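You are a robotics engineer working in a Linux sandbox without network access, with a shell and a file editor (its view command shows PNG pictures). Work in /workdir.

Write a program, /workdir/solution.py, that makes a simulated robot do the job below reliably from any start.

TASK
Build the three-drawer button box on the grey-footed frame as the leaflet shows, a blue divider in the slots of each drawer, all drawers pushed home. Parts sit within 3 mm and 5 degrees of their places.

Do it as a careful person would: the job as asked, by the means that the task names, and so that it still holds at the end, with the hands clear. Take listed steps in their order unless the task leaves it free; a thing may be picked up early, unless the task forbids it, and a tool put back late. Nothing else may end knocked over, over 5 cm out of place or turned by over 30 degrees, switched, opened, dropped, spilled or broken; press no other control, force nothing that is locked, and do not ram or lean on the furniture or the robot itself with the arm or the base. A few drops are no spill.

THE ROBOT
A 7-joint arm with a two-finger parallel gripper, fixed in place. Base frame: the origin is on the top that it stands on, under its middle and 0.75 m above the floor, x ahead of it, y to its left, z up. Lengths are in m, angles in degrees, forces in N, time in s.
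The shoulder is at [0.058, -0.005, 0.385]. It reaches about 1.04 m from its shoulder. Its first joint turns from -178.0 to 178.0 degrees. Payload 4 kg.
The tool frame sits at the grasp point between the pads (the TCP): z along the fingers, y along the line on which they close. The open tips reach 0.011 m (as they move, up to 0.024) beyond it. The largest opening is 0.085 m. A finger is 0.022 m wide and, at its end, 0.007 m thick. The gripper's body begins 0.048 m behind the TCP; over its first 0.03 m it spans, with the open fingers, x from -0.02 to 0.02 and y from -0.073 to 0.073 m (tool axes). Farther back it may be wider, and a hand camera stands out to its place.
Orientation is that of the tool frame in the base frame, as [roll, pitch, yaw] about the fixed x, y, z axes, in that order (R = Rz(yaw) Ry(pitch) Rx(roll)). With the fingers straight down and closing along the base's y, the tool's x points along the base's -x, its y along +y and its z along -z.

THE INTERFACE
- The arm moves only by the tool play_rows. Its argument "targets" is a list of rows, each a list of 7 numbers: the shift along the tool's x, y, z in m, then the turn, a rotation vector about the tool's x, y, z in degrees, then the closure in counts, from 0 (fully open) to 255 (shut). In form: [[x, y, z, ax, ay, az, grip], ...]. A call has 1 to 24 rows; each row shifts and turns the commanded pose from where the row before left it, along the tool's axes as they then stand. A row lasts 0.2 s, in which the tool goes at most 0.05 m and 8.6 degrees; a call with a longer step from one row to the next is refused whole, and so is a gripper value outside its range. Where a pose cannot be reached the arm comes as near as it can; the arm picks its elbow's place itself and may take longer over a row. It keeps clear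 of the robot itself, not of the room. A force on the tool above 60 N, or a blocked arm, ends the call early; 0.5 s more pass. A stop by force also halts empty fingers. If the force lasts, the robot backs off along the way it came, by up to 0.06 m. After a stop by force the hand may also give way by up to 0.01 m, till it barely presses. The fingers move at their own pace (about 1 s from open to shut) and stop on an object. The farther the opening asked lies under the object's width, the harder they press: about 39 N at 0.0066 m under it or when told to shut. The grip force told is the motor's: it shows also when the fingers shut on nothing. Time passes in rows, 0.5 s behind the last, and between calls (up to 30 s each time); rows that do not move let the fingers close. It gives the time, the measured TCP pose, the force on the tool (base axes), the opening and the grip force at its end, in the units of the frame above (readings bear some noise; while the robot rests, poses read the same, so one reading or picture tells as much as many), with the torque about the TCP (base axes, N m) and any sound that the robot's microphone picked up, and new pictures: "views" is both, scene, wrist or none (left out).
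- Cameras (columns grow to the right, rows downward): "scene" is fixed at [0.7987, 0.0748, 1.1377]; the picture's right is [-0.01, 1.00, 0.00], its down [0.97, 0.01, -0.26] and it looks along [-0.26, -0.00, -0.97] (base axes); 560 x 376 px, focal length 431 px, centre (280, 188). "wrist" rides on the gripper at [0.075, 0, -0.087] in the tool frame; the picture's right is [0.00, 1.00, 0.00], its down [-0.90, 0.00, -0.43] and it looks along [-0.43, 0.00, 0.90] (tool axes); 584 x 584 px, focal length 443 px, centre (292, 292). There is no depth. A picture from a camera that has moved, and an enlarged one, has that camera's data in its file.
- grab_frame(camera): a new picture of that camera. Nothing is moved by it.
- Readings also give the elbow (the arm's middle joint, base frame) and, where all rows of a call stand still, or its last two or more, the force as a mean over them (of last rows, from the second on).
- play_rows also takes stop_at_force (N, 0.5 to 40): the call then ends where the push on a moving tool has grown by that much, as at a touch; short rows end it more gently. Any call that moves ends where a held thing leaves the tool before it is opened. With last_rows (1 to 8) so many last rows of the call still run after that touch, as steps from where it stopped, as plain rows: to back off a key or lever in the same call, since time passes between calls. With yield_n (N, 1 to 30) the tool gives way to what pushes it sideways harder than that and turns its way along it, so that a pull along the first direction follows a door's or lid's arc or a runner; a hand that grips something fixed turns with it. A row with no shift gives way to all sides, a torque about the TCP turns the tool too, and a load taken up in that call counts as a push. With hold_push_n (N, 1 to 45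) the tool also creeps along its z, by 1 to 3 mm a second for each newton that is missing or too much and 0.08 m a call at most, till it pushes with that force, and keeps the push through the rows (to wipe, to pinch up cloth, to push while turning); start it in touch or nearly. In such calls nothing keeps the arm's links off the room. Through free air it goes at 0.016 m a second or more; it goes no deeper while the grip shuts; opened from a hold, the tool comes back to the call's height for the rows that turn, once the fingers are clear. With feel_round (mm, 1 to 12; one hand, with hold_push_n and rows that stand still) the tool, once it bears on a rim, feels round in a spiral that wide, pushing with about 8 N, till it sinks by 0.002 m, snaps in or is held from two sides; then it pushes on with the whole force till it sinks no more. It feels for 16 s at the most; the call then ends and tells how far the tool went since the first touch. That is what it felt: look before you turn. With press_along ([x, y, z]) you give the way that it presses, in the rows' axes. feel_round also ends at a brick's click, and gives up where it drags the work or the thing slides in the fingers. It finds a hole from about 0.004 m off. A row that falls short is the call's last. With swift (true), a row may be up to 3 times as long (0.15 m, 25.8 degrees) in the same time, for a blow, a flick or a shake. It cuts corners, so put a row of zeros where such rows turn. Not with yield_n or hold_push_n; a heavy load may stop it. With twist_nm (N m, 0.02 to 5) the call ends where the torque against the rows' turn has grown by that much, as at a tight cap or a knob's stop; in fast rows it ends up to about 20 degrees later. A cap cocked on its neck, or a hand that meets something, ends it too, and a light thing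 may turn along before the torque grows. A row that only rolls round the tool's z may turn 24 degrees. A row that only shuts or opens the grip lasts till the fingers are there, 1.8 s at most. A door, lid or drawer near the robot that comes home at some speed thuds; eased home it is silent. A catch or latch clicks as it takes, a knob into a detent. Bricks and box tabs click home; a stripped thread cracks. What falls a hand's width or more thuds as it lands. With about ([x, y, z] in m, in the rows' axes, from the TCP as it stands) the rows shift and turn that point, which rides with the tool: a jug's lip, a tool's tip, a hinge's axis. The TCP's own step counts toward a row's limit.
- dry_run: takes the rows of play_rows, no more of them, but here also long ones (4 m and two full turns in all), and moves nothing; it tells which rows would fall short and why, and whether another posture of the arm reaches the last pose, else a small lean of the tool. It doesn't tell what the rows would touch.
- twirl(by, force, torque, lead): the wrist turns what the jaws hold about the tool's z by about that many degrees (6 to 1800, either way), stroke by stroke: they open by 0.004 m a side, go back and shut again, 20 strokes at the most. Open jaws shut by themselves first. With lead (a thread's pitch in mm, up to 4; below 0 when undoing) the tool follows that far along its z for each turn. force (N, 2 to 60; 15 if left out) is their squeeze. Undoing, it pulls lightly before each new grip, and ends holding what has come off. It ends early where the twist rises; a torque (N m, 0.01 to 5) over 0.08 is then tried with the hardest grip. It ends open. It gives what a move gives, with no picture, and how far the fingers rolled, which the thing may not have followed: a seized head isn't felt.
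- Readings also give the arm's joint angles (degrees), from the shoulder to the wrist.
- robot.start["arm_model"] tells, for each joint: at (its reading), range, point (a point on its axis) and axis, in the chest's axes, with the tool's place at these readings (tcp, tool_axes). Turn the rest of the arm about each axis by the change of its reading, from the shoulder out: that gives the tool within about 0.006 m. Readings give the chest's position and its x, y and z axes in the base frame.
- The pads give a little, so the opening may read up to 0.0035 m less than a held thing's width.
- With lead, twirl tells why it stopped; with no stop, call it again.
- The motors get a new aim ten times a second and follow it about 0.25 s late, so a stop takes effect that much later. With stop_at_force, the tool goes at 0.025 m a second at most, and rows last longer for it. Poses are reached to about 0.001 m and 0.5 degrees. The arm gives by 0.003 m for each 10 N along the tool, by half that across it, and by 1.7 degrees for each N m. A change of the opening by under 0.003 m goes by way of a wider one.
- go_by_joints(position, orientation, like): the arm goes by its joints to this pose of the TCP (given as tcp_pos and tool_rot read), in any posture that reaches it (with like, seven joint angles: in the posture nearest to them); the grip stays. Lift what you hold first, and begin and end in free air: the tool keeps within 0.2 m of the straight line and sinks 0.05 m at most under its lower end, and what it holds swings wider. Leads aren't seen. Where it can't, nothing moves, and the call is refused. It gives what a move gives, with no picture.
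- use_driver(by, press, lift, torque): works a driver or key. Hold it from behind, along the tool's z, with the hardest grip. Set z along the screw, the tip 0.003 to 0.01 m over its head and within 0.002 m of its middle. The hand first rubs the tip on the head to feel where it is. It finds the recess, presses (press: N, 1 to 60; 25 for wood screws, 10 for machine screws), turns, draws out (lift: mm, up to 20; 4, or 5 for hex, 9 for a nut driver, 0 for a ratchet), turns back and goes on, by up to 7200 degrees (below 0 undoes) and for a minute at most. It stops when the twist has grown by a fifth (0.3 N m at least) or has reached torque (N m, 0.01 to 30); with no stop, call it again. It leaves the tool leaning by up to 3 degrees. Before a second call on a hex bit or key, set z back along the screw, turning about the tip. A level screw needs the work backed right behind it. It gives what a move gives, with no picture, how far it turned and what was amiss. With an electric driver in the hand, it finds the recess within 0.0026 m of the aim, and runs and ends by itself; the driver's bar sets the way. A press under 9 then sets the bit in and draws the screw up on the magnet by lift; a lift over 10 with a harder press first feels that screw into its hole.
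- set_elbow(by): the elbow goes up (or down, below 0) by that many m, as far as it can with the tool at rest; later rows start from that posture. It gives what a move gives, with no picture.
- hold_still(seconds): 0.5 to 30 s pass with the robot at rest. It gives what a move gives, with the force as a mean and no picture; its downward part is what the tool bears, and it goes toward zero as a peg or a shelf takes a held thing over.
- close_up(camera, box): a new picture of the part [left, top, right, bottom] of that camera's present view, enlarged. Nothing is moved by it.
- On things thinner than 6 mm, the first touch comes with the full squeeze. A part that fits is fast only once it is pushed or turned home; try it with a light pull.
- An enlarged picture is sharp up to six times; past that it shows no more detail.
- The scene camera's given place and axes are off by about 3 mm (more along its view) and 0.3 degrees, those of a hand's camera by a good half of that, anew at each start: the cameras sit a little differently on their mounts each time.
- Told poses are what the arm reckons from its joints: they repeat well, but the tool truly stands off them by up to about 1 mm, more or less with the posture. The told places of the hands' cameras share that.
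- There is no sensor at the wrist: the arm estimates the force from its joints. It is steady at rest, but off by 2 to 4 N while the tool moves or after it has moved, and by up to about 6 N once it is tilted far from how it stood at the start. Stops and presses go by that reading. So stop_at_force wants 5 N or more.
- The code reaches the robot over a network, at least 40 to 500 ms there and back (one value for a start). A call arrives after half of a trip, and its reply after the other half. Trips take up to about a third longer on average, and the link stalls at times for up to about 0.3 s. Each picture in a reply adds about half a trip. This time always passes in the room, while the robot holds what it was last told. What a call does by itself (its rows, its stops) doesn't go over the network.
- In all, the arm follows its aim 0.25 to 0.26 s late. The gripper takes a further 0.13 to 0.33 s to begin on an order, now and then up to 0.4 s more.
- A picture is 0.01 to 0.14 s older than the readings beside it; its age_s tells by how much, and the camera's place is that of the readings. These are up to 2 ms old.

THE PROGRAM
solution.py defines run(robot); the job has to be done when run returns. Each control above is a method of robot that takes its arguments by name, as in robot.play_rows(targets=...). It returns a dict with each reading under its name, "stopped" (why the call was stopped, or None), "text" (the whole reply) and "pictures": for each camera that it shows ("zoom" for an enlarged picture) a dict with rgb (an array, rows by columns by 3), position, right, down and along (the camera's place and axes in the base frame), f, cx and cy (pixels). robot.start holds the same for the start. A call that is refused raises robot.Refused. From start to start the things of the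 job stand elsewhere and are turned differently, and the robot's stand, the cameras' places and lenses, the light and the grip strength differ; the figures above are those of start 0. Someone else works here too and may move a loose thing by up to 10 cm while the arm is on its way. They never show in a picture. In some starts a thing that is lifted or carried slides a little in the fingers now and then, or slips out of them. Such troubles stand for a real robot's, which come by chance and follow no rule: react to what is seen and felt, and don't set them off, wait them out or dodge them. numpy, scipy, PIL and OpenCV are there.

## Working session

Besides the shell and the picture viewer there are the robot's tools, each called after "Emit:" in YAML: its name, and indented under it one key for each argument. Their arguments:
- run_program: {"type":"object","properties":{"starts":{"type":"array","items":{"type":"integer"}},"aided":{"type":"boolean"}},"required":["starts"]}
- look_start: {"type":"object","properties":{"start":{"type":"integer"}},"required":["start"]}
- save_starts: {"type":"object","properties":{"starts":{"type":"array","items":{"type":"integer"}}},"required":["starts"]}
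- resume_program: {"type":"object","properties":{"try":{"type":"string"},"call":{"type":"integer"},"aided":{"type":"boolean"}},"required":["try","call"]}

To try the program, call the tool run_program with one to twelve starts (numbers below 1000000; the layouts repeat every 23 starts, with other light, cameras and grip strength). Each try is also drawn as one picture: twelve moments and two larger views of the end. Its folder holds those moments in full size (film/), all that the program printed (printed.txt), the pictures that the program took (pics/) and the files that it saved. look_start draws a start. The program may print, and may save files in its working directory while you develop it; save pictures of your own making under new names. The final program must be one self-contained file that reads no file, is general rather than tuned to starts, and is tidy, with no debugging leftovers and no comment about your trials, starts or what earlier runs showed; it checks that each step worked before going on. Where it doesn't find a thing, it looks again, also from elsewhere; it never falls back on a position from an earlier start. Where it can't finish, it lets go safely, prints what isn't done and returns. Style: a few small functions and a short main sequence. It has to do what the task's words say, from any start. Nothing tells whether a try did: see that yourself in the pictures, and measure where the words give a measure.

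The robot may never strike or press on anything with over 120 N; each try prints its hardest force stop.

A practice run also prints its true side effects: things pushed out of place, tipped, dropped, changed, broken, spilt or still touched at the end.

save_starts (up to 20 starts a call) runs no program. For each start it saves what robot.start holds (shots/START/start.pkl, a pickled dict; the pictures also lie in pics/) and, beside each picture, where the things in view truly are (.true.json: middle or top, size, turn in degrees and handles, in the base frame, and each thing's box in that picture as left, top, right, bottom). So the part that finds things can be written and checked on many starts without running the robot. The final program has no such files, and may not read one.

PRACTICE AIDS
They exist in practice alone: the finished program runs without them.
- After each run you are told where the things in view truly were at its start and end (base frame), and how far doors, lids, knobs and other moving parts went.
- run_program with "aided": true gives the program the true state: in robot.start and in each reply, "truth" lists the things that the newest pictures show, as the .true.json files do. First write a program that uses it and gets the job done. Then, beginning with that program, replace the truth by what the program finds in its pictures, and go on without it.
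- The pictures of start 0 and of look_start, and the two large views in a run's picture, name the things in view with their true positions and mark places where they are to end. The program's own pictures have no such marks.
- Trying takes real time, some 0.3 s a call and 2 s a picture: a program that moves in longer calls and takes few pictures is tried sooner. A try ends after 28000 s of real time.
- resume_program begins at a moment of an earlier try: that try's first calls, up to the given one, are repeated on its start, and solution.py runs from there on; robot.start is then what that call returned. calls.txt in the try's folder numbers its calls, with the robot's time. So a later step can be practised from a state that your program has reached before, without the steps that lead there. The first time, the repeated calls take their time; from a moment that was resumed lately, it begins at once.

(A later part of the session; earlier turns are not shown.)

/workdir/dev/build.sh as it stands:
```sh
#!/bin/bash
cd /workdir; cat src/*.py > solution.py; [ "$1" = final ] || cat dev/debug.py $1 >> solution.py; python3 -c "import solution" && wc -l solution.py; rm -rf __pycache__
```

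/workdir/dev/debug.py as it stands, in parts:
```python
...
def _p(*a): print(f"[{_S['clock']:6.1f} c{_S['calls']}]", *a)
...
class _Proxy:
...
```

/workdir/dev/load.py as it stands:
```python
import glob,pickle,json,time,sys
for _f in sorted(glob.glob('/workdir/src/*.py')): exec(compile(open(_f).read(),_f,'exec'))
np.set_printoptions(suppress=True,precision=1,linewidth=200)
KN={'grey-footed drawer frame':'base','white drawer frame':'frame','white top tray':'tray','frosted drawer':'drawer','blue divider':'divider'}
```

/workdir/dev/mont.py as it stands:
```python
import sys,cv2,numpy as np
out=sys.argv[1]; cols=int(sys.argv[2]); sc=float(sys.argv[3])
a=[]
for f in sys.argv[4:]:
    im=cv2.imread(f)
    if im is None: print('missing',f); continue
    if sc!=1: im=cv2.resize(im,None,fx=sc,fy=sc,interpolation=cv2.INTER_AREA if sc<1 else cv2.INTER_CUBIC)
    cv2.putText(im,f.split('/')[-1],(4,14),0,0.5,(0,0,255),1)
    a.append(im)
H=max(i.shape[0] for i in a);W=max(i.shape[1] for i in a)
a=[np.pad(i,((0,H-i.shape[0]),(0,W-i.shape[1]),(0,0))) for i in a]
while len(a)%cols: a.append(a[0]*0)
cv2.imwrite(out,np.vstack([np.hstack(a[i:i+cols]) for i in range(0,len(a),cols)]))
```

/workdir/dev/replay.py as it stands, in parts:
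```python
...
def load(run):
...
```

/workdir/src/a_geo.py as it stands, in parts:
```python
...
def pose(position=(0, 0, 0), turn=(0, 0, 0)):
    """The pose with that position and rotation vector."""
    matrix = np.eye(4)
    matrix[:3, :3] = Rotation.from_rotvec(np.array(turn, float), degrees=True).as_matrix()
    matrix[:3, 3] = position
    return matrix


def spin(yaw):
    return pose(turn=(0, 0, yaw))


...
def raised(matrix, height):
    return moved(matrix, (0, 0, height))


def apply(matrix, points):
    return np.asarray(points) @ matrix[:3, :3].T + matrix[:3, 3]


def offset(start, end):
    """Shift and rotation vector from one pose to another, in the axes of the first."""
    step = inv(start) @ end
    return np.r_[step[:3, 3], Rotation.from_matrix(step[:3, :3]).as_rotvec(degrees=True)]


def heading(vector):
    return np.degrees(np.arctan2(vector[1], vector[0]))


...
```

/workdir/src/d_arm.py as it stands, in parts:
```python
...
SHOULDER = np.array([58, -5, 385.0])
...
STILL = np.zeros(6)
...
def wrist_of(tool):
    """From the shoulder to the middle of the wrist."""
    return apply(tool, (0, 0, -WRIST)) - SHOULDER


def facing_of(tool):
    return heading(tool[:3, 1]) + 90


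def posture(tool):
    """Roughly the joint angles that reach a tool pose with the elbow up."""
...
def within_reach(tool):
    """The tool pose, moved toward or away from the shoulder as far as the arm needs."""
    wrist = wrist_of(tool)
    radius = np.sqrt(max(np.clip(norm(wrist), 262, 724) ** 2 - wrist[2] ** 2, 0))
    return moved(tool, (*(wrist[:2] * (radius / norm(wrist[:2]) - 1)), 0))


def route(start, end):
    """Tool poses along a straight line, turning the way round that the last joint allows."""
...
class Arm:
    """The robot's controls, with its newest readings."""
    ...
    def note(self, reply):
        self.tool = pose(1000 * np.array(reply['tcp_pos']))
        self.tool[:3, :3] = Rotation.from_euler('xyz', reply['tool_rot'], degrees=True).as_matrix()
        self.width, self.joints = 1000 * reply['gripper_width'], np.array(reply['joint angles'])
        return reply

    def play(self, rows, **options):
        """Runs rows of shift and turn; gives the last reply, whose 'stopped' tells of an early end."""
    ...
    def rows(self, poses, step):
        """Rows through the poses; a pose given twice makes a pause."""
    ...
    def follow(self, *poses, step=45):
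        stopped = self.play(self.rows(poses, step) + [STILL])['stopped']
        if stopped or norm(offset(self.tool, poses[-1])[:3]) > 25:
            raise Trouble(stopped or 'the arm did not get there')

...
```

View /workdir/runs/020_start13/film.png

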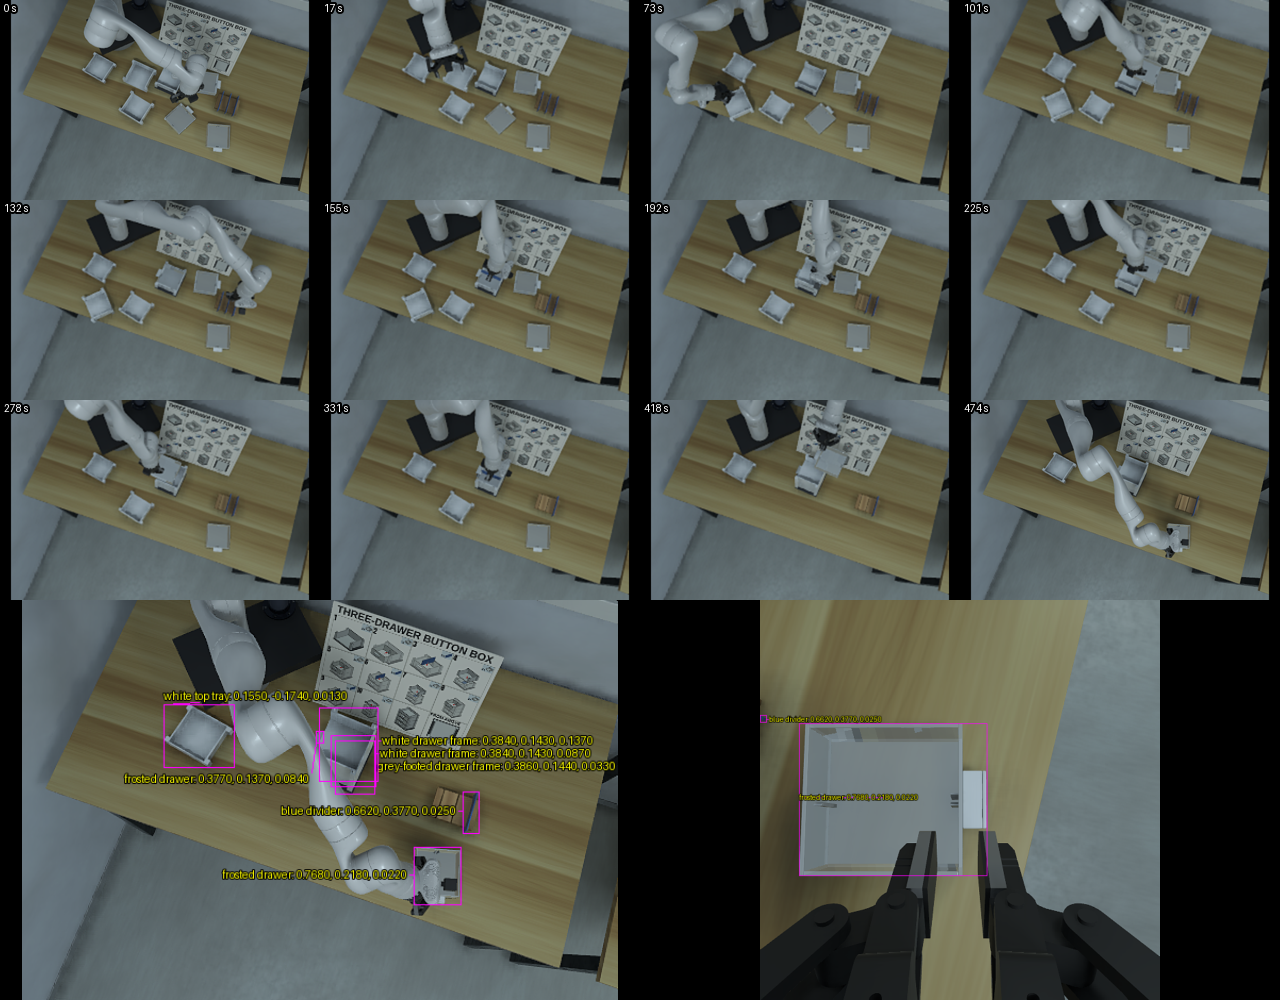

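```bash
cd /workdir && cat > /tmp/t3.py <<'EOF'
exec(open('/workdir/dev/replay.py').read())
start,log,views=load('020_start13')
def tl(r):
    T=pose(1000*np.array(r['tcp_pos'])); T[:3,:3]=Rotation.from_euler('xyz',r['tool_rot'],degrees=True).as_matrix(); return T
for i,(name,kw,r) in enumerate(log):
    if 157<=i<=172 and 'tcp_pos' in r:
        T=tl(r); print(i+1,name,len(kw.get('targets',[])),T[:3,3],T[:3,2].round(2).tolist(),'face',round(facing_of(T)),'wrist',wrist_of(T)+SHOULDER,'J',np.array(r['joint angles']),'elbow',1000*np.array(r['elbow']),'ideal',posture(T))
print(log[170][2]['text'])
print(start['arm_model'])
import os
for run in sorted(os.listdir('runs')):
    if os.path.exists(f'runs/{run}/log.pkl') and run>='015':
        s,l=pickle.load(open(f'runs/{run}/log.pkl','rb'))
        R=[r for _,_,r in l if isinstance(r,dict) and 'elbow' in r]
        E=1000*np.array([r['elbow'] for r in R]); J=np.array([r['joint angles'] for r in R]); W=np.array([wrist_of(tl(r))+SHOULDER for r in R])
        print(run,'elbow wall max',((E[:,1]-E[:,0])/2**.5).max().round(),'wrist',((W[:,1]-W[:,0])/2**.5).max().round(),'j3',J[:,2].min(),J[:,2].max(),'j5',J[:,4].min(),J[:,4].max(),'elbow z min',E[:,2].min().round(), 'cam', np.array(s['pictures']['scene']['position']).round(2).tolist(),np.array(s['pictures']['scene']['right']).round(2).tolist())
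EOF
python3 /tmp/t3.py
```

```text
158 play_rows 1 [429.8 180.7 151.6] [-0.0, -0.01, -1.0] face 130 wrist [430.8 182.9 461.1] J [ -0.8  43.4 -40.3 111.   42.1  42.   64.9] elbow [345.8 -11.1 694.1] ideal [ 26.8  36.    0.  111.2   0.   33.1 103.1]
159 play_rows 1 [429.8 180.7 151.6] [-0.0, -0.01, -1.0] face 130 wrist [430.8 182.9 461.1] J [ -0.8  43.4 -40.3 110.9  42.1  42.   65. ] elbow [346.1 -11.  693. ] ideal [ 26.8  36.    0.  111.2   0.   33.1 103.1]
160 play_rows 10 [362.7 182.3 216.4] [-0.0, -0.01, -1.0] face 130 wrist [363.7 184.5 525.9] J [ -3.6  31.5 -48.2 118.1  33.5  45.4  64.7] elbow [275.  -21.  746.2] ideal [ 31.8  23.    0.  118.6   0.   38.8  98.1]
161 play_rows 1 [362.6 182.3 216.4] [-0.0, -0.01, -1.0] face 130 wrist [364.  184.9 525.9] J [ -3.6  31.5 -48.2 118.1  33.5  45.4  64.7] elbow [275.  -21.  746.2] ideal [ 31.8  23.    0.  118.5   0.   38.9  98.1]
162 play_rows 19 [721.8 144.1 107.1] [0.26, 0.43, -0.87] face 59 wrist [642.3  11.3 375.1] J [-16.8  65.7 -36.3  75.1  12.3  29.7  53.2] elbow [ 424. -117.  561.] ideal [ 1.6 59.6  0.  75.6  0.  27.6 57.2]
163 play_rows 1 [722.  144.1 107.5] [0.26, 0.43, -0.87] face 59 wrist [642.3  10.9 375.3] J [-16.8  65.7 -36.3  75.1  12.3  29.7  53.1] elbow [ 424.  -116.   562.1] ideal [ 1.6 59.6  0.  75.6  0.  27.6 57.2]
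164 play_rows 7 [788.5 156.9  88.3] [0.26, 0.43, -0.87] face 59 wrist [707.9  24.8 356.3] J [-11.3  73.8 -35.9  55.8  12.3  39.3  54.9] elbow [454.1 -86.1 506.1] ideal [ 2.6 68.9  0.  56.   0.  37.2 56.3]
165 play_rows 9 [786.3 156.5  52.1] [0.26, 0.43, -0.87] face 59 wrist [706.1  24.1 320.1] J [-11.2  77.1 -35.6  55.5  12.7  36.6  56.1] elbow [459.8 -86.  482. ] ideal [ 2.6 72.2  0.  55.7  0.  34.3 56.4]
166 play_rows 1 [787.  156.3  52.3] [0.26, 0.43, -0.87] face 59 wrist [706.4  24.2 320.3] J [-11.2  77.2 -35.6  55.3  12.7  36.8  56.2] elbow [459.8 -86.  482. ] ideal [ 2.6 72.3  0.  55.6  0.  34.3 56.3]
167 play_rows 1 [787.1 156.2  52.4] [0.26, 0.43, -0.87] face 59 wrist [706.5  24.1 320.4] J [-11.2  77.2 -35.6  55.3  12.7  36.8  56.1] elbow [459.8 -86.  482. ] ideal [ 2.6 72.3  0.  55.6  0.  34.3 56.3]
168 play_rows 4 [787.1 156.8  72.5] [0.26, 0.43, -0.87] face 59 wrist [707.9  24.4 340.8] J [-11.2  75.4 -35.7  55.3  12.3  38.7  55.4] elbow [457.1 -85.1 495.1] ideal [ 2.6 70.4  0.  55.7  0.  36.3 56.2]
169 play_rows 24 [340.2 213.7 275. ] [0.29, -0.34, -0.9] face -50 wrist [251.6 317.7 552.7] J [103.3  32.   63.9 116.   -2.9  50.  -90.9] elbow [ 15.9 224.1 738.9] ideal [  59.    21.6    0.   113.7    0.    53.6 -108.8]
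170 play_rows 1 [340.2 213.6 275. ] [0.29, -0.34, -0.9] face -50 wrist [251.6 317.6 552.7] J [103.3  32.   63.9 116.   -2.9  50.  -90.9] elbow [ 15.9 224.1 738.9] ideal [  59.    21.6    0.   113.7    0.    53.6 -108.8]
171 play_rows 10 [341.1 215.4 279.7] [0.27, -0.3, -0.91] face -50 wrist [257.6 309.7 562.4] J [107.6  36.5  75.3 116.  -14.3  51.8 -78.2] elbow [ -7.  246.1 719. ] ideal [  57.6   20.2    0.   113.5    0.    53.3 -107.9]
172 play_rows 2 [341.  215.1 279.7] [0.27, -0.3, -0.91] face -50 wrist [257.5 309.4 562.4] J [107.6  36.5  75.3 116.  -14.3  51.8 -78.2] elbow [ -7.  246.1 719. ] ideal [  57.6   20.2    0.   113.6    0.    53.3 -107.9]
173 play_rows 7 [339.3 218.1 278. ] [0.27, -0.31, -0.91] face -50 wrist [257.  312.7 560.9] J [107.3  36.6  74.7 115.8 -14.4  52.1 -78.6] elbow [ -6.9 247.1 718.9] ideal [  57.9   20.6    0.   113.2    0.    53.5 -108.4]
clock: 393.5
tcp_pos: [0.3411, 0.2154, 0.2797]
tool_rot: [-179.1, -24.0, -50.7]
force: [-0.8, 0.6, -2.4]
ft_torque: [-0.17, 0.01, -0.01]
gripper_width: 0.0029
grasp_force: 32.1
joint angles: [107.6, 36.5, 75.3, 116.0, -14.3, 51.8, -78.2]
elbow: [-0.007, 0.2461, 0.719]
joints allow a turn about the tool's z of: [160.0, -20.0]
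the forearm leant on something, up to 81 N
chest position: [-0.0, 0.0001, 0.3849]
chest axes: [[1.0, 0.0001, -0.0001], [-0.0001, 1.0, 0.0002], [0.0001, -0.0002, 1.0]]
hardest press of base, trunk or arm so far: 79 N
stops so far: 1
stopped in row 3: the arm was blocked (forearm on something outside); the commanded pose is now the measured one
{'at': [-15.66, 45.26, -54.32, 85.45, 38.22, 68.95, 135.48], 'range': [[-175.0, 175.0], [-126.0, 126.0], [-175.0, 175.0], [2.0, 145.0], [-175.0, 175.0], [-117.0, 117.0], [-175.0, 175.0]], 'point': [[0.06, 0.0, -0.1283], [0.0585, -0.0052, 0.0], [0.2007, -0.0517, 0.1481], [0.3421, -0.0875, 0.2999], [0.4786, 0.0534, 0.2291], [0.5491, 0.1228, 0.1913], [0.5494, 0.123, 0.0238]], 'axis': [[0.0, 0.0, 1.0], [0.27, 0.9629, 0.0], [-0.684, 0.1918, -0.7038], [-0.393, 0.716, 0.577], [-0.6669, -0.6539, 0.3572], [-0.7004, 0.7138, -0.0011], [-0.0023, -0.0007, 1.0]], 'slides': [False, False, False, False, False, False, False], 'tcp': [0.5497, 0.1231, -0.1182], 'tool_axes': [[-1.0, 0.0011, -0.0023], [0.0011, 1.0, 0.0007], [0.0023, 0.0007, -1.0]]}
015_start2 elbow wall max 25.0 wrist -132.0 j3 -72.4 25.3 j5 -33.9 54.5 elbow z min 468.0 cam [0.75, -0.2, 1.43] [0.48, 0.88, 0.0]
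016_start2 elbow wall max 23.0 wrist -131.0 j3 -72.4 37.3 j5 -28.2 55.6 elbow z min 465.0 cam [0.75, -0.2, 1.43] [0.48, 0.88, 0.0]
016_start4 elbow wall max 20.0 wrist -146.0 j3 -8.8 19.8 j5 -10.6 8.0 elbow z min 631.0 cam [0.7, -0.12, 1.13] [0.63, 0.78, 0.0]
017_start12 elbow wall max 207.0 wrist 367.0 j3 -74.1 47.2 j5 -81.7 56.0 elbow z min 473.0 cam [0.66, 0.59, 1.09] [-0.64, 0.77, 0.0]
017_start19 elbow wall max 20.0 wrist -34.0 j3 -91.2 20.2 j5 -69.4 74.4 elbow z min 466.0 cam [0.68, -0.11, 1.13] [0.52, 0.86, 0.0]
017_start2 elbow wall max 25.0 wrist -132.0 j3 -72.4 18.1 j5 -40.1 63.8 elbow z min 462.0 cam [0.75, -0.2, 1.43] [0.48, 0.88, 0.0]
017_start4 elbow wall max 20.0 wrist -3.0 j3 -25.7 40.0 j5 -68.0 92.6 elbow z min 460.0 cam [0.7, -0.12, 1.13] [0.63, 0.78, 0.0]
018_start0 elbow wall max 5.0 wrist -147.0 j3 -69.0 48.1 j5 -51.6 51.8 elbow z min 483.0 cam [0.8, 0.07, 1.14] [-0.01, 1.0, 0.0]
018_start1 elbow wall max 117.0 wrist 78.0 j3 -36.7 52.7 j5 -54.7 21.0 elbow z min 468.0 cam [0.66, -0.29, 1.09] [0.96, 0.26, 0.0]
018_start11 elbow wall max 67.0 wrist 60.0 j3 -70.1 68.0 j5 -67.2 30.1 elbow z min 400.0 cam [0.48, 0.49, 1.09] [-0.86, -0.51, 0.0]
018_start13 elbow wall max 94.0 wrist 3.0 j3 -57.4 27.1 j5 -44.7 69.2 elbow z min 455.0 cam [0.78, -0.11, 1.41] [0.44, 0.9, 0.0]
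018_start3 elbow wall max 33.0 wrist 111.0 j3 -40.1 24.6 j5 -58.6 39.3 elbow z min 429.0 cam [0.78, 0.02, 1.09] [0.44, 0.9, 0.0]
018_start5 elbow wall max 179.0 wrist 26.0 j3 -37.4 54.5 j5 -28.7 66.3 elbow z min 461.0 cam [0.65, -0.07, 1.13] [0.71, 0.7, 0.0]
019_start13 elbow wall max 19.0 wrist -71.0 j3 -57.4 12.6 j5 -27.4 53.4 elbow z min 454.0 cam [0.78, -0.11, 1.41] [0.44, 0.9, 0.0]
019_start3 elbow wall max 7.0 wrist 111.0 j3 -5.9 2.3 j5 -0.1 5.7 elbow z min 482.0 cam [0.78, 0.02, 1.09] [0.44, 0.9, 0.0]
019_start5 elbow wall max 14.0 wrist -124.0 j3 -26.0 54.4 j5 -28.7 49.1 elbow z min 492.0 cam [0.65, -0.07, 1.13] [0.71, 0.7, 0.0]
020_start13 elbow wall max 181.0 wrist 47.0 j3 -57.4 76.1 j5 -27.0 57.2 elbow z min 459.0 cam [0.78, -0.11, 1.41] [0.44, 0.9, 0.0]
020_start5 elbow wall max 15.0 wrist -110.0 j3 -28.2 54.5 j5 -28.7 42.0 elbow z min 467.0 cam [0.65, -0.07, 1.13] [0.71, 0.7, 0.0]
```

```bash
cd /workdir && cat > /tmp/t4.py <<'EOF'
exec(open('/workdir/dev/replay.py').read())
for s in range(0,46):
    try: T=json.load(open(f'shots/{s}/pics/000_scene.true.json'))['things']
    except FileNotFoundError: continue
    d=[t for t in T if t['name']=='blue divider']; L=[t for t in T if t['name']=='leaflet']
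    names={t['name'] for t in T}-set(KN)-{'leaflet'}
    c=1000*np.mean([t['centre'] for t in d],0); y=d[0]['yaw']
    if L:
        l=1000*np.array(L[0]['centre']); ly=L[0]['yaw']; ty=ly+((y-ly+45)%90-45)
        R=spin(-ty)
        print(s,f'table yaw {ty:6.1f} leaflet dyaw {ly-ty:5.1f}','leaflet',apply(R,l)[:2],'rack',apply(R,c)[:2],len(d),'shoulder',apply(R,SHOULDER)[:2],'parts y',np.array([apply(R,1000*np.array(t['centre']))[1] for t in T if t['name'] in KN]).max().round(),names)
    else: print(s,'no leaflet',y,c)
EOF
python3 /tmp/t4.py; python3 dev/mont.py /tmp/m115.png 4 0.62 $(for s in 0 1 2 3 4 5 6 7 8 9 10 11 12 13 14 15 16 17 18 19 20 21 22; do echo shots/$s/pics/000_scene.png; done)
```

```text
0 no leaflet 45.0 [563.7 278.   25. ]
1 no leaflet 0.0 [745.  48.  25.]
2 table yaw   45.0 leaflet dyaw  15.0 leaflet [434.2  52.3] rack [ 645.1 -202. ] 3 shoulder [ 37.5 -44.5] parts y -174.0 set()
3 table yaw   45.0 leaflet dyaw  -6.0 leaflet [705.7 134.4] rack [ 845. -152.] 3 shoulder [ 37.5 -44.5] parts y -96.0 set()
4 no leaflet 45.0 [634.3 348.7  25. ]
5 no leaflet 45.0 [634.  348.7  25. ]
6 table yaw   45.0 leaflet dyaw  -1.0 leaflet [508.4 101.1] rack [ 694.9 -201.8] 3 shoulder [ 37.5 -44.5] parts y -168.0 set()
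7 no leaflet 45.0 [563.3 419.3  25. ]
8 no leaflet 180.0 [205. 202.  25.]
9 table yaw   90.0 leaflet dyaw   9.0 leaflet [611. -22.] rack [ 695. -252.] 3 shoulder [ -5. -58.] parts y -252.0 set()
10 no leaflet 45.0 [634.  348.7  25. ]
11 table yaw -180.0 leaflet dyaw  16.0 leaflet [-515.  119.] rack [-255. -152.] 3 shoulder [-58.   5.] parts y -125.0 set()
12 no leaflet 90.0 [252. 645.  25.]
13 table yaw   45.0 leaflet dyaw  -2.0 leaflet [454.7  55.9] rack [ 694.9 -201.8] 3 shoulder [ 37.5 -44.5] parts y -128.0 set()
14 table yaw   90.0 leaflet dyaw -13.0 leaflet [458.   8.] rack [ 645. -252.] 3 shoulder [ -5. -58.] parts y -215.0 set()
15 no leaflet 45.0 [634.  348.7  25. ]
16 table yaw  180.0 leaflet dyaw  -6.0 leaflet [-454.   37.] rack [-205. -202.] 3 shoulder [-58.   5.] parts y -178.0 set()
17 table yaw -180.0 leaflet dyaw   9.0 leaflet [-397.   84.] rack [-205. -202.] 3 shoulder [-58.   5.] parts y -142.0 set()
18 no leaflet 90.0 [252. 645.  25.]
19 table yaw   45.0 leaflet dyaw   3.0 leaflet [465.3  67.9] rack [ 695.1 -202. ] 3 shoulder [ 37.5 -44.5] parts y -202.0 set()
20 no leaflet 90.0 [252. 645.  25.]
21 table yaw  180.0 leaflet dyaw  -8.0 leaflet [-459.   78.] rack [-205. -202.] 3 shoulder [-58.   5.] parts y -156.0 set()
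22 no leaflet 90.0 [252. 645.  25.]
23 table yaw   45.0 leaflet dyaw  12.0 leaflet [468.1  58. ] rack [ 595.1 -202. ] 3 shoulder [ 37.5 -44.5] parts y -189.0 set()
24 no leaflet 0.0 [745.  48.  25.]
25 no leaflet 45.0 [599.  313.3  25. ]
26 table yaw   45.0 leaflet dyaw  -6.0 leaflet [705.7 134.4] rack [ 845. -152.] 3 shoulder [ 37.5 -44.5] parts y -96.0 set()
27 table yaw   45.0 leaflet dyaw   3.0 leaflet [485.1  70.7] rack [ 695.1 -202. ] 3 shoulder [ 37.5 -44.5] parts y -161.0 set()
28 table yaw   45.0 leaflet dyaw  -9.0 leaflet [499.9  60.1] rack [ 694.9 -201.8] 3 shoulder [ 37.5 -44.5] parts y -169.0 set()
29 no leaflet 45.0 [634.  348.7  25. ]
30 no leaflet 45.0 [563.3 419.3  25. ]
31 no leaflet 180.0 [205. 202.  25.]
32 no leaflet 90.0 [252. 695.  25.]
33 table yaw   45.0 leaflet dyaw   2.0 leaflet [572.  12.] rack [ 694.9 -201.8] 3 shoulder [ 37.5 -44.5] parts y -192.0 set()
34 no leaflet 180.0 [255. 152.  25.]
35 table yaw   90.0 leaflet dyaw   8.0 leaflet [455. -48.] rack [ 645. -252.] 3 shoulder [ -5. -58.] parts y -200.0 set()
36 no leaflet 45.0 [634.  348.7  25. ]
37 table yaw   90.0 leaflet dyaw -13.0 leaflet [458.   8.] rack [ 645. -252.] 3 shoulder [ -5. -58.] parts y -215.0 set()
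38 table yaw   45.0 leaflet dyaw  -7.0 leaflet [555.8  36.8] rack [ 695.1 -202. ] 3 shoulder [ 37.5 -44.5] parts y -202.0 set()
39 no leaflet -180.0 [205. 202.  25.]
```

View /tmp/m115.png

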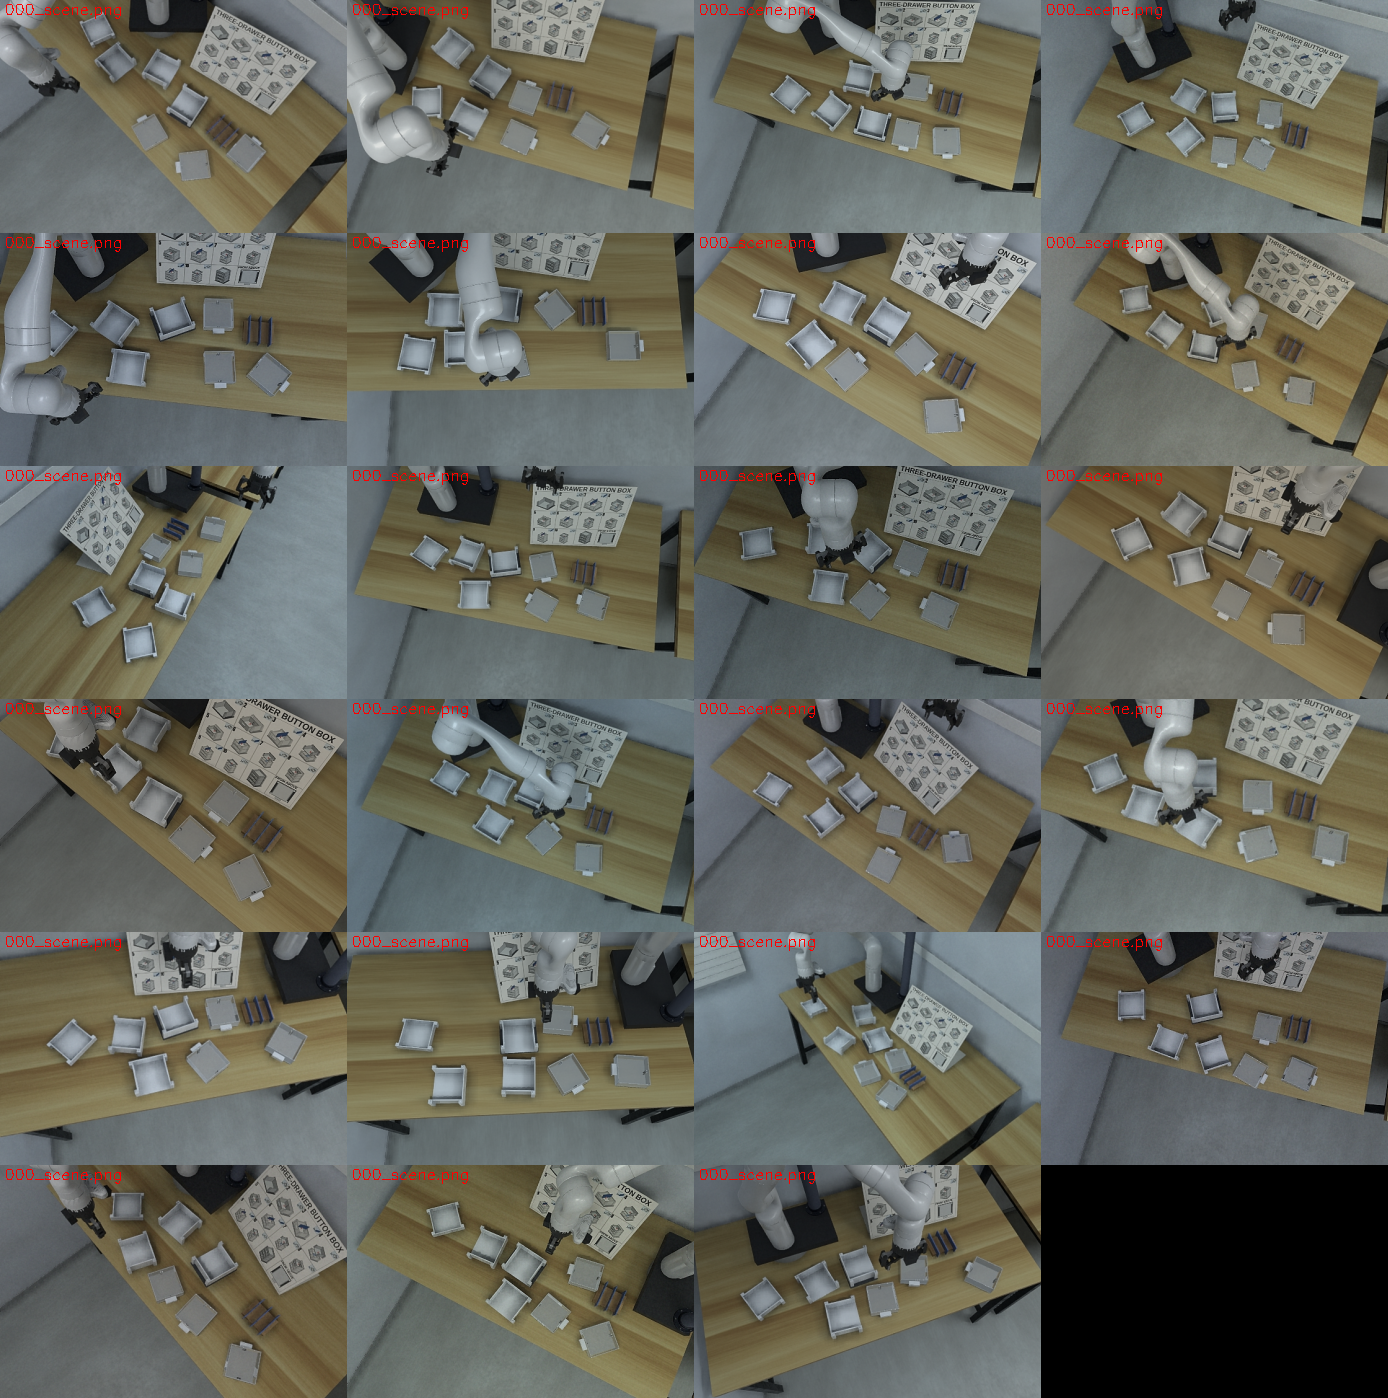

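```bash
cd /workdir && sed -n 164,172p runs/020_start13/calls.txt | cut -c1-200; cat > dev/x2.py <<'EOF'
def run(robot):
    r=_Proxy(robot); arm=Arm.__new__(Arm); arm.robot=r; arm.closure=255; arm.note(robot.start)
    def rep(tag,q):
        w=wrist_of(arm.tool); e=1000*np.array(q['elbow'])-SHOULDER; lat=np.cross(w[:2]/norm(w[:2]),e[:2])
        _p(tag,arm.tool[:3,3],'J',arm.joints,'ideal',posture(arm.tool)[[0,6]],'elbow',e+SHOULDER,f'lat {lat:.0f}')
        return lat
    rep('start',robot.start)
    goal=pose((340.2,213.7,275)); goal[:3,:3]=Rotation.from_euler('xyz',[-179.1,-26.0,-50.7],degrees=True).as_matrix()
    path=[within_reach(raised(p,max(0,275-p[2,3]))) for p in route(arm.tool,goal)]
    arm.follow(path[0])
    for i in range(0,len(path),5):
        q=arm.play(arm.rows(path[i:i+5],45)); lat=rep('chunk',q)
        if abs(lat)>60:
            before=arm.tool; q=arm.note(r.set_elbow(by=0.3)); rep('  elbow',q); print('     tool moved',offset(before,arm.tool)); print(q['text'].split('\n')[-3:])
    for k in range(4):
        q=arm.play([np.array([0,0,2.,0,0,0])*(1-2*(k%2))]*10); rep('small',q)
    q=arm.play([STILL]*10); rep('still',q)
    before=arm.tool; q=arm.note(r.set_elbow(by=0.3)); rep('  elbow',q); print('     tool moved',offset(before,arm.tool)); print(q['text'].split('\n')[-3:])
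    q=arm.play([STILL]*10); rep('still',q)
    q=arm.play([np.array([0,0,2.,0,0,0])]*10); rep('small',q)
    q=arm.play([np.array([0,0,-2.,0,0,0])]*10,stop_at_force=8); rep('small',q)
EOF
dev/build.sh dev/x2.py
```

```text
164 378.1 s play_rows
165 380.5 s play_rows
166 381.9 s play_rows
167 382.6 s play_rows
168 384.2 s play_rows
169 390.6 s play_rows
170 391.3 s play_rows
171 393.5 s play_rows
172 394.4 s play_rows
1400 solution.py
```

Emit:
resume_program:
  try: "020_start13"
  call: 167

```text
start 13: the program ran to its end; ended at 416 s after 17 calls; force stops 0; side effects: chest box is still touched; picture: runs/021_start13/film.png
truly, at the start (base frame, m): grey-footed drawer frame middle [0.383, 0.143, 0.033], turned -51.0 degrees; white drawer frame middle [0.297, 0.001, 0.029], turned 38.0 degrees; white drawer frame middle [0.448, -0.086, 0.029], turned -148.0 degrees; white top tray middle [0.155, -0.174, 0.013], turned -146.0 degrees; frosted drawer middle [0.49, 0.309, 0.022], turned 145.0 degrees; blue divider middle [0.606, 0.32, 0.025], turned 45.0 degrees; frosted drawer middle [0.594, 0.098, 0.022], turned -163.0 degrees; blue divider middle [0.634, 0.349, 0.025], turned 45.0 degrees; frosted drawer middle [0.768, 0.216, 0.022], turned 59.0 degrees; blue divider middle [0.662, 0.377, 0.025], turned 45.0 degrees; leaflet middle [0.282, 0.361, 0.133], turned 43.0 degrees
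truly, at the end (base frame, m): grey-footed drawer frame middle [0.386, 0.144, 0.033], turned -50.0 degrees; white drawer frame middle [0.384, 0.143, 0.087], turned -50.0 degrees; white drawer frame middle [0.384, 0.143, 0.137], turned -50.0 degrees; white top tray middle [0.155, -0.174, 0.013], turned -146.0 degrees; frosted drawer middle [0.377, 0.137, 0.084], turned -50.0 degrees; frosted drawer middle [0.402, 0.214, 0.243], turned -51.0 degrees; blue divider middle [0.662, 0.377, 0.025], turned 45.0 degrees; leaflet middle [0.282, 0.361, 0.133], turned 43.0 degrees
] J [ 51.5  22.9  24.7 114.8  17.6  22.3 -52.4] ideal [ 33.4 -40.3] elbow [168.  125.9 771. ] lat 49
     tool moved [ 0.  0.  1.  0.  0. -0.]
['out of reach, approached as far as the arm can: row 1', 'chest position: [-0.0, 0.0001, 0.3849]', 'chest axes: [[1.0, 0.0, 0.0], [0.0, 1.0, 0.0], [0.0, 0.0, 1.0]]']
[ 392.4 c6] chunk [369.9 209.6 274.9] J [  84.8   23.3   39.1  116.7   16.9   45.9 -102.8] ideal [ 55.7 -98.4] elbow [ 81.9 169.1 770. ] lat 78
[ 393.6 c7]   elbow [369.8 209.5 275.1] J [  78.5   21.8   30.4  116.4   21.3   47.2 -107.5] ideal [ 55.6 -98.2] elbow [ 97.7 155.  774. ] lat 58
     tool moved [ 0.1  0.1 -0.2 -0.  -0.2  0. ]
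['out of reach, approached as far as the arm can: row 1', 'chest position: [-0.0, 0.0001, 0.3849]', 'chest axes: [[1.0, 0.0, 0.0], [0.0, 1.0, 0.0], [0.0, 0.0, 1.0]]']
[ 394.4 c8] chunk [340.1 214.6 275.4] J [  82.3   22.1   30.9  115.8   18.3   51.6 -115.5] ideal [  59.1 -109.3] elbow [ 88.  159.  773.1] lat 59
[ 396.9 c9] small [345.8 207.6 257.1] J [  80.6   24.1   30.8  117.6   18.3   47.6 -115.1] ideal [  57.7 -107.9] elbow [ 94.9 170.9 768. ] lat 63
[ 399.5 c10] small [340.1 214.2 274.7] J [  82.    22.3   30.8  115.6   18.1   51.7 -115.6] ideal [  58.9 -109.6] elbow [ 89.  160.1 773.1] lat 59
[ 402.1 c11] small [345.7 207.5 257.4] J [  80.5   24.2   30.8  117.5   18.2   47.8 -115.3] ideal [  57.7 -108.4] elbow [ 95.1 172.  767. ] lat 63
[ 404.7 c12] small [340.1 214.1 275.3] J [  82.    22.2   30.7  115.6   18.2   51.9 -115.6] ideal [  59.  -109.6] elbow [ 88.9 160.  772.9] lat 59
[ 407.3 c13] still [340.1 213.8 275.3] J [  81.9   22.2   30.7  115.6   18.2   51.9 -115.6] ideal [  58.9 -109.6] elbow [ 88.9 160.  772.9] lat 59
[ 408.2 c14]   elbow [340.1 213.8 275.2] J [  81.9   22.2   30.7  115.6   18.2   51.9 -115.6] ideal [  58.9 -109.6] elbow [ 88.9 160.  772.9] lat 59
     tool moved [-0.   0.   0.1  0.  -0.   0. ]
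['out of reach, approached as far as the arm can: row 1', 'chest position: [-0.0, 0.0001, 0.3849]', 'chest axes: [[1.0, 0.0, 0.0], [0.0, 1.0, 0.0], [0.0, 0.0, 1.0]]']
[ 410.8 c15] still [340.1 213.8 275.2] J [  81.9   22.2   30.7  115.6   18.2   51.9 -115.6] ideal [  58.9 -109.6] elbow [ 88.9 160.  772.9] lat 59
[ 413.3 c16] small [346.1 207.5 257.1] J [  80.4   24.2   30.7  117.4   18.2   47.8 -115.3] ideal [  57.6 -108.3] elbow [ 96.1 171.8 767.1] lat 62
[ 415.9 c17] small [340.1 214.6 275.4] J [  81.9   22.2   30.6  115.5   18.2   51.9 -115.7] ideal [  58.9 -109.6] elbow [ 89.  160.1 773. ] lat 59
```

```bash
cd /workdir && cat runs/021_start13/printed.txt | cut -c1-220 | head -14; cat > /tmp/t5.py <<'EOF'
exec(open('/workdir/dev/replay.py').read())
import os
def tl(r):
    T=pose(1000*np.array(r['tcp_pos'])); T[:3,:3]=Rotation.from_euler('xyz',r['tool_rot'],degrees=True).as_matrix(); return T
for run in sorted(os.listdir('runs')):
    if os.path.exists(f'runs/{run}/log.pkl') and '017'<=run<'021':
        s,l=pickle.load(open(f'runs/{run}/log.pkl','rb')); prev=0; out=[]; lats=[]; pj=0
        for i,(n,kw,r) in enumerate(l):
            if isinstance(r,dict) and 'elbow' in r:
                w=wrist_of(tl(r)); e=1000*np.array(r['elbow'])-SHOULDER; lat=(w[0]*e[1]-w[1]*e[0])/norm(w[:2]); j7=posture(tl(r))[6]
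                if abs(lat-prev)>110 and n=='play_rows': out.append(f"c{i+1}:{len(kw['targets'])}r lat{prev:.0f}>{lat:.0f} j7 {pj:.0f}>{j7:.0f}")
                prev=lat; pj=j7; lats.append(lat)
        print(run,np.percentile(lats,[0,10,50,90,100]).round(),out[:7])
for s in (8,18,1,9,11):
    d=pickle.load(open(f'shots/{s}/start.pkl','rb')); c=1000*np.array(d['pictures']['scene']['position']); print(s,c,heading(c-SHOULDER),d['tcp_pos'],d['joint angles'])
EOF
python3 /tmp/t5.py
```

```text
[   0.0 c0] start [787.1 156.3  52.5] J [-11.2  77.2 -35.6  55.3  12.7  36.8  56.1] ideal [ 2.6 56.3] elbow [459.9 -85.9 482. ] lat -99
[ 386.1 c2] chunk [667.9 170.9 275. ] J [ -2.   36.1 -21.   91.9   8.8  26.2  10.5] ideal [12.  17.7] elbow [305.9 -14.1 726.1] lat -60
[ 387.5 c3]   elbow [668.5 172.  274.9] J [  3.5  35.  -12.3  91.9  -3.5  26.3  20.7] ideal [12.  17.8] elbow [300.1   9.  730. ] lat -37
     tool moved [ 0.9 -0.7  0.6  0.1 -0.1 -0.2]
['out of reach, approached as far as the arm can: row 1', 'chest position: [-0.0, 0.0001, 0.3849]', 'chest axes: [[1.0, 0.0, 0.0], [0.0, 1.0, 0.0], [0.0, 0.0, 1.0]]']
[ 389.4 c4] chunk [518.6 190.3 275.3] J [ 59.4  24.2  35.6 115.    4.4  21.6 -39.9] ideal [ 33.5 -40.4] elbow [155.1 147.9 766.9] lat 74
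[ 390.8 c5]   elbow [519.1 190.2 274.4] J [ 51.5  22.9  24.7 114.8  17.6  22.3 -52.4] ideal [ 33.4 -40.3] elbow [168.  125.9 771. ] lat 49
     tool moved [ 0.  0.  1.  0.  0. -0.]
['out of reach, approached as far as the arm can: row 1', 'chest position: [-0.0, 0.0001, 0.3849]', 'chest axes: [[1.0, 0.0, 0.0], [0.0, 1.0, 0.0], [0.0, 0.0, 1.0]]']
[ 392.4 c6] chunk [369.9 209.6 274.9] J [  84.8   23.3   39.1  116.7   16.9   45.9 -102.8] ideal [ 55.7 -98.4] elbow [ 81.9 169.1 770. ] lat 78
[ 393.6 c7]   elbow [369.8 209.5 275.1] J [  78.5   21.8   30.4  116.4   21.3   47.2 -107.5] ideal [ 55.6 -98.2] elbow [ 97.7 155.  774. ] lat 58
     tool moved [ 0.1  0.1 -0.2 -0.  -0.2  0. ]
['out of reach, approached as far as the arm can: row 1', 'chest position: [-0.0, 0.0001, 0.3849]', 'chest axes: [[1.0, 0.0, 0.0], [0.0, 1.0, 0.0], [0.0, 0.0, 1.0]]']
[ 394.4 c8] chunk [340.1 214.6 275.4] J [  82.3   22.1   30.9  115.8   18.3   51.6 -115.5] ideal [  59.1 -109.3] elbow [ 88.  159.  773.1] lat 59
017_start12 [-196.  -88.    2.  110.  146.] ['c34:24r lat49>-79 j7 -121>20', 'c148:24r lat-50>64 j7 7>-70', 'c153:19r lat146>-134 j7 -73>34']
017_start19 [-198. -149.  -12.   24.   71.] ['c13:24r lat2>-125 j7 0>-149']
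017_start2 [-173. -109.  -47.   10.   63.] ['c1:3r lat0>-173 j7 0>175', 'c104:24r lat14>-104 j7 -128>10']
017_start4 [-70. -45.  -2.  57. 128.] ['c35:24r lat82>-31 j7 -129>23', 'c58:22r lat17>128 j7 -28>-120', 'c101:24r lat76>-40 j7 -128>26']
018_start0 [-182. -111.  -26.   33.  145.] ['c48:24r lat28>-108 j7 -50>103', 'c134:24r lat-49>136 j7 51>-127', 'c142:24r lat119>-47 j7 -130>19']
018_start1 [-148.  -53.   14.   95.  133.] ['c98:24r lat-58>69 j7 70>-95', 'c149:24r lat42>-69 j7 -23>91', 'c154:21r lat-148>88 j7 109>-12']
018_start11 [-155.  -17.   59.  140.  179.] ['c1:2r lat0>-155 j7 0>166', 'c180:24r lat-17>125 j7 78>-86']
018_start13 [-138.  -87.   -3.    7.   56.] ['c1:4r lat0>-138 j7 0>165', 'c132:24r lat50>-77 j7 -76>89']
018_start3 [-123.  -96.  -47.   33.   59.] ['c34:24r lat20>-96 j7 -61>100', 'c64:24r lat57>-55 j7 -78>33', 'c269:24r lat38>-73 j7 -94>80']
018_start5 [-102.  -72.   -1.    3.  178.] ['c1:3r lat0>121 j7 0>-174', 'c251:18r lat-56>178 j7 22>-98', 'c255:24r lat176>26 j7 -98>12']
019_start13 [-138. -119.  -21.   30.   37.] ['c1:4r lat0>-138 j7 0>165']
019_start3 [-15. -14. -13.  -2.  -2.] []
019_start5 [-84. -69. -11.  25. 122.] ['c1:3r lat0>122 j7 0>-174']
020_start13 [-137. -121.  -20.  190.  191.] ['c1:4r lat0>-137 j7 0>165', 'c91:24r lat34>-95 j7 -76>89', 'c110:24r lat12>-119 j7 -77>90', 'c169:24r lat-98>154 j7 56>-109', 'c213:19r lat191>-36 j7 -108>56']
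020_start5 [-86. -51. -22.  23. 146.] ['c1:3r lat0>121 j7 0>-174', 'c170:17r lat-74>145 j7 22>-74', 'c173:24r lat146>-28 j7 -75>36']
8 [911.8 609.6 951.5] 35.7478761814966 [0.1292, 0.5112, 0.2872] [77.1, 34.1, -8.3, 82.2, 5.2, 64.0, 93.7]
18 [ 981.7 1313.1 1405.6] 54.97794216319211 [0.5227, 0.1048, 0.3272] [-20.8, 38.5, -58.4, 85.8, 33.4, 74.5, 139.1]
1 [ 664.9 -292.6 1086. ] -25.35550915429235 [0.4609, -0.287, 0.355] [-23.5, 27.8, 19.7, 80.5, -9.4, 73.4, -136.2]
9 [ 632.5  468.1 1135. ] 39.47141110894628 [0.0707, 0.4329, 0.3389] [83.7, 20.8, -6.5, 93.9, 2.5, 65.5, 89.2]
11 [ 479.7  490.4 1090.9] 49.594530447782454 [0.4505, 0.0938, 0.3536] [-32.0, 31.3, -69.8, 96.7, 30.5, 73.8, 135.9]
```

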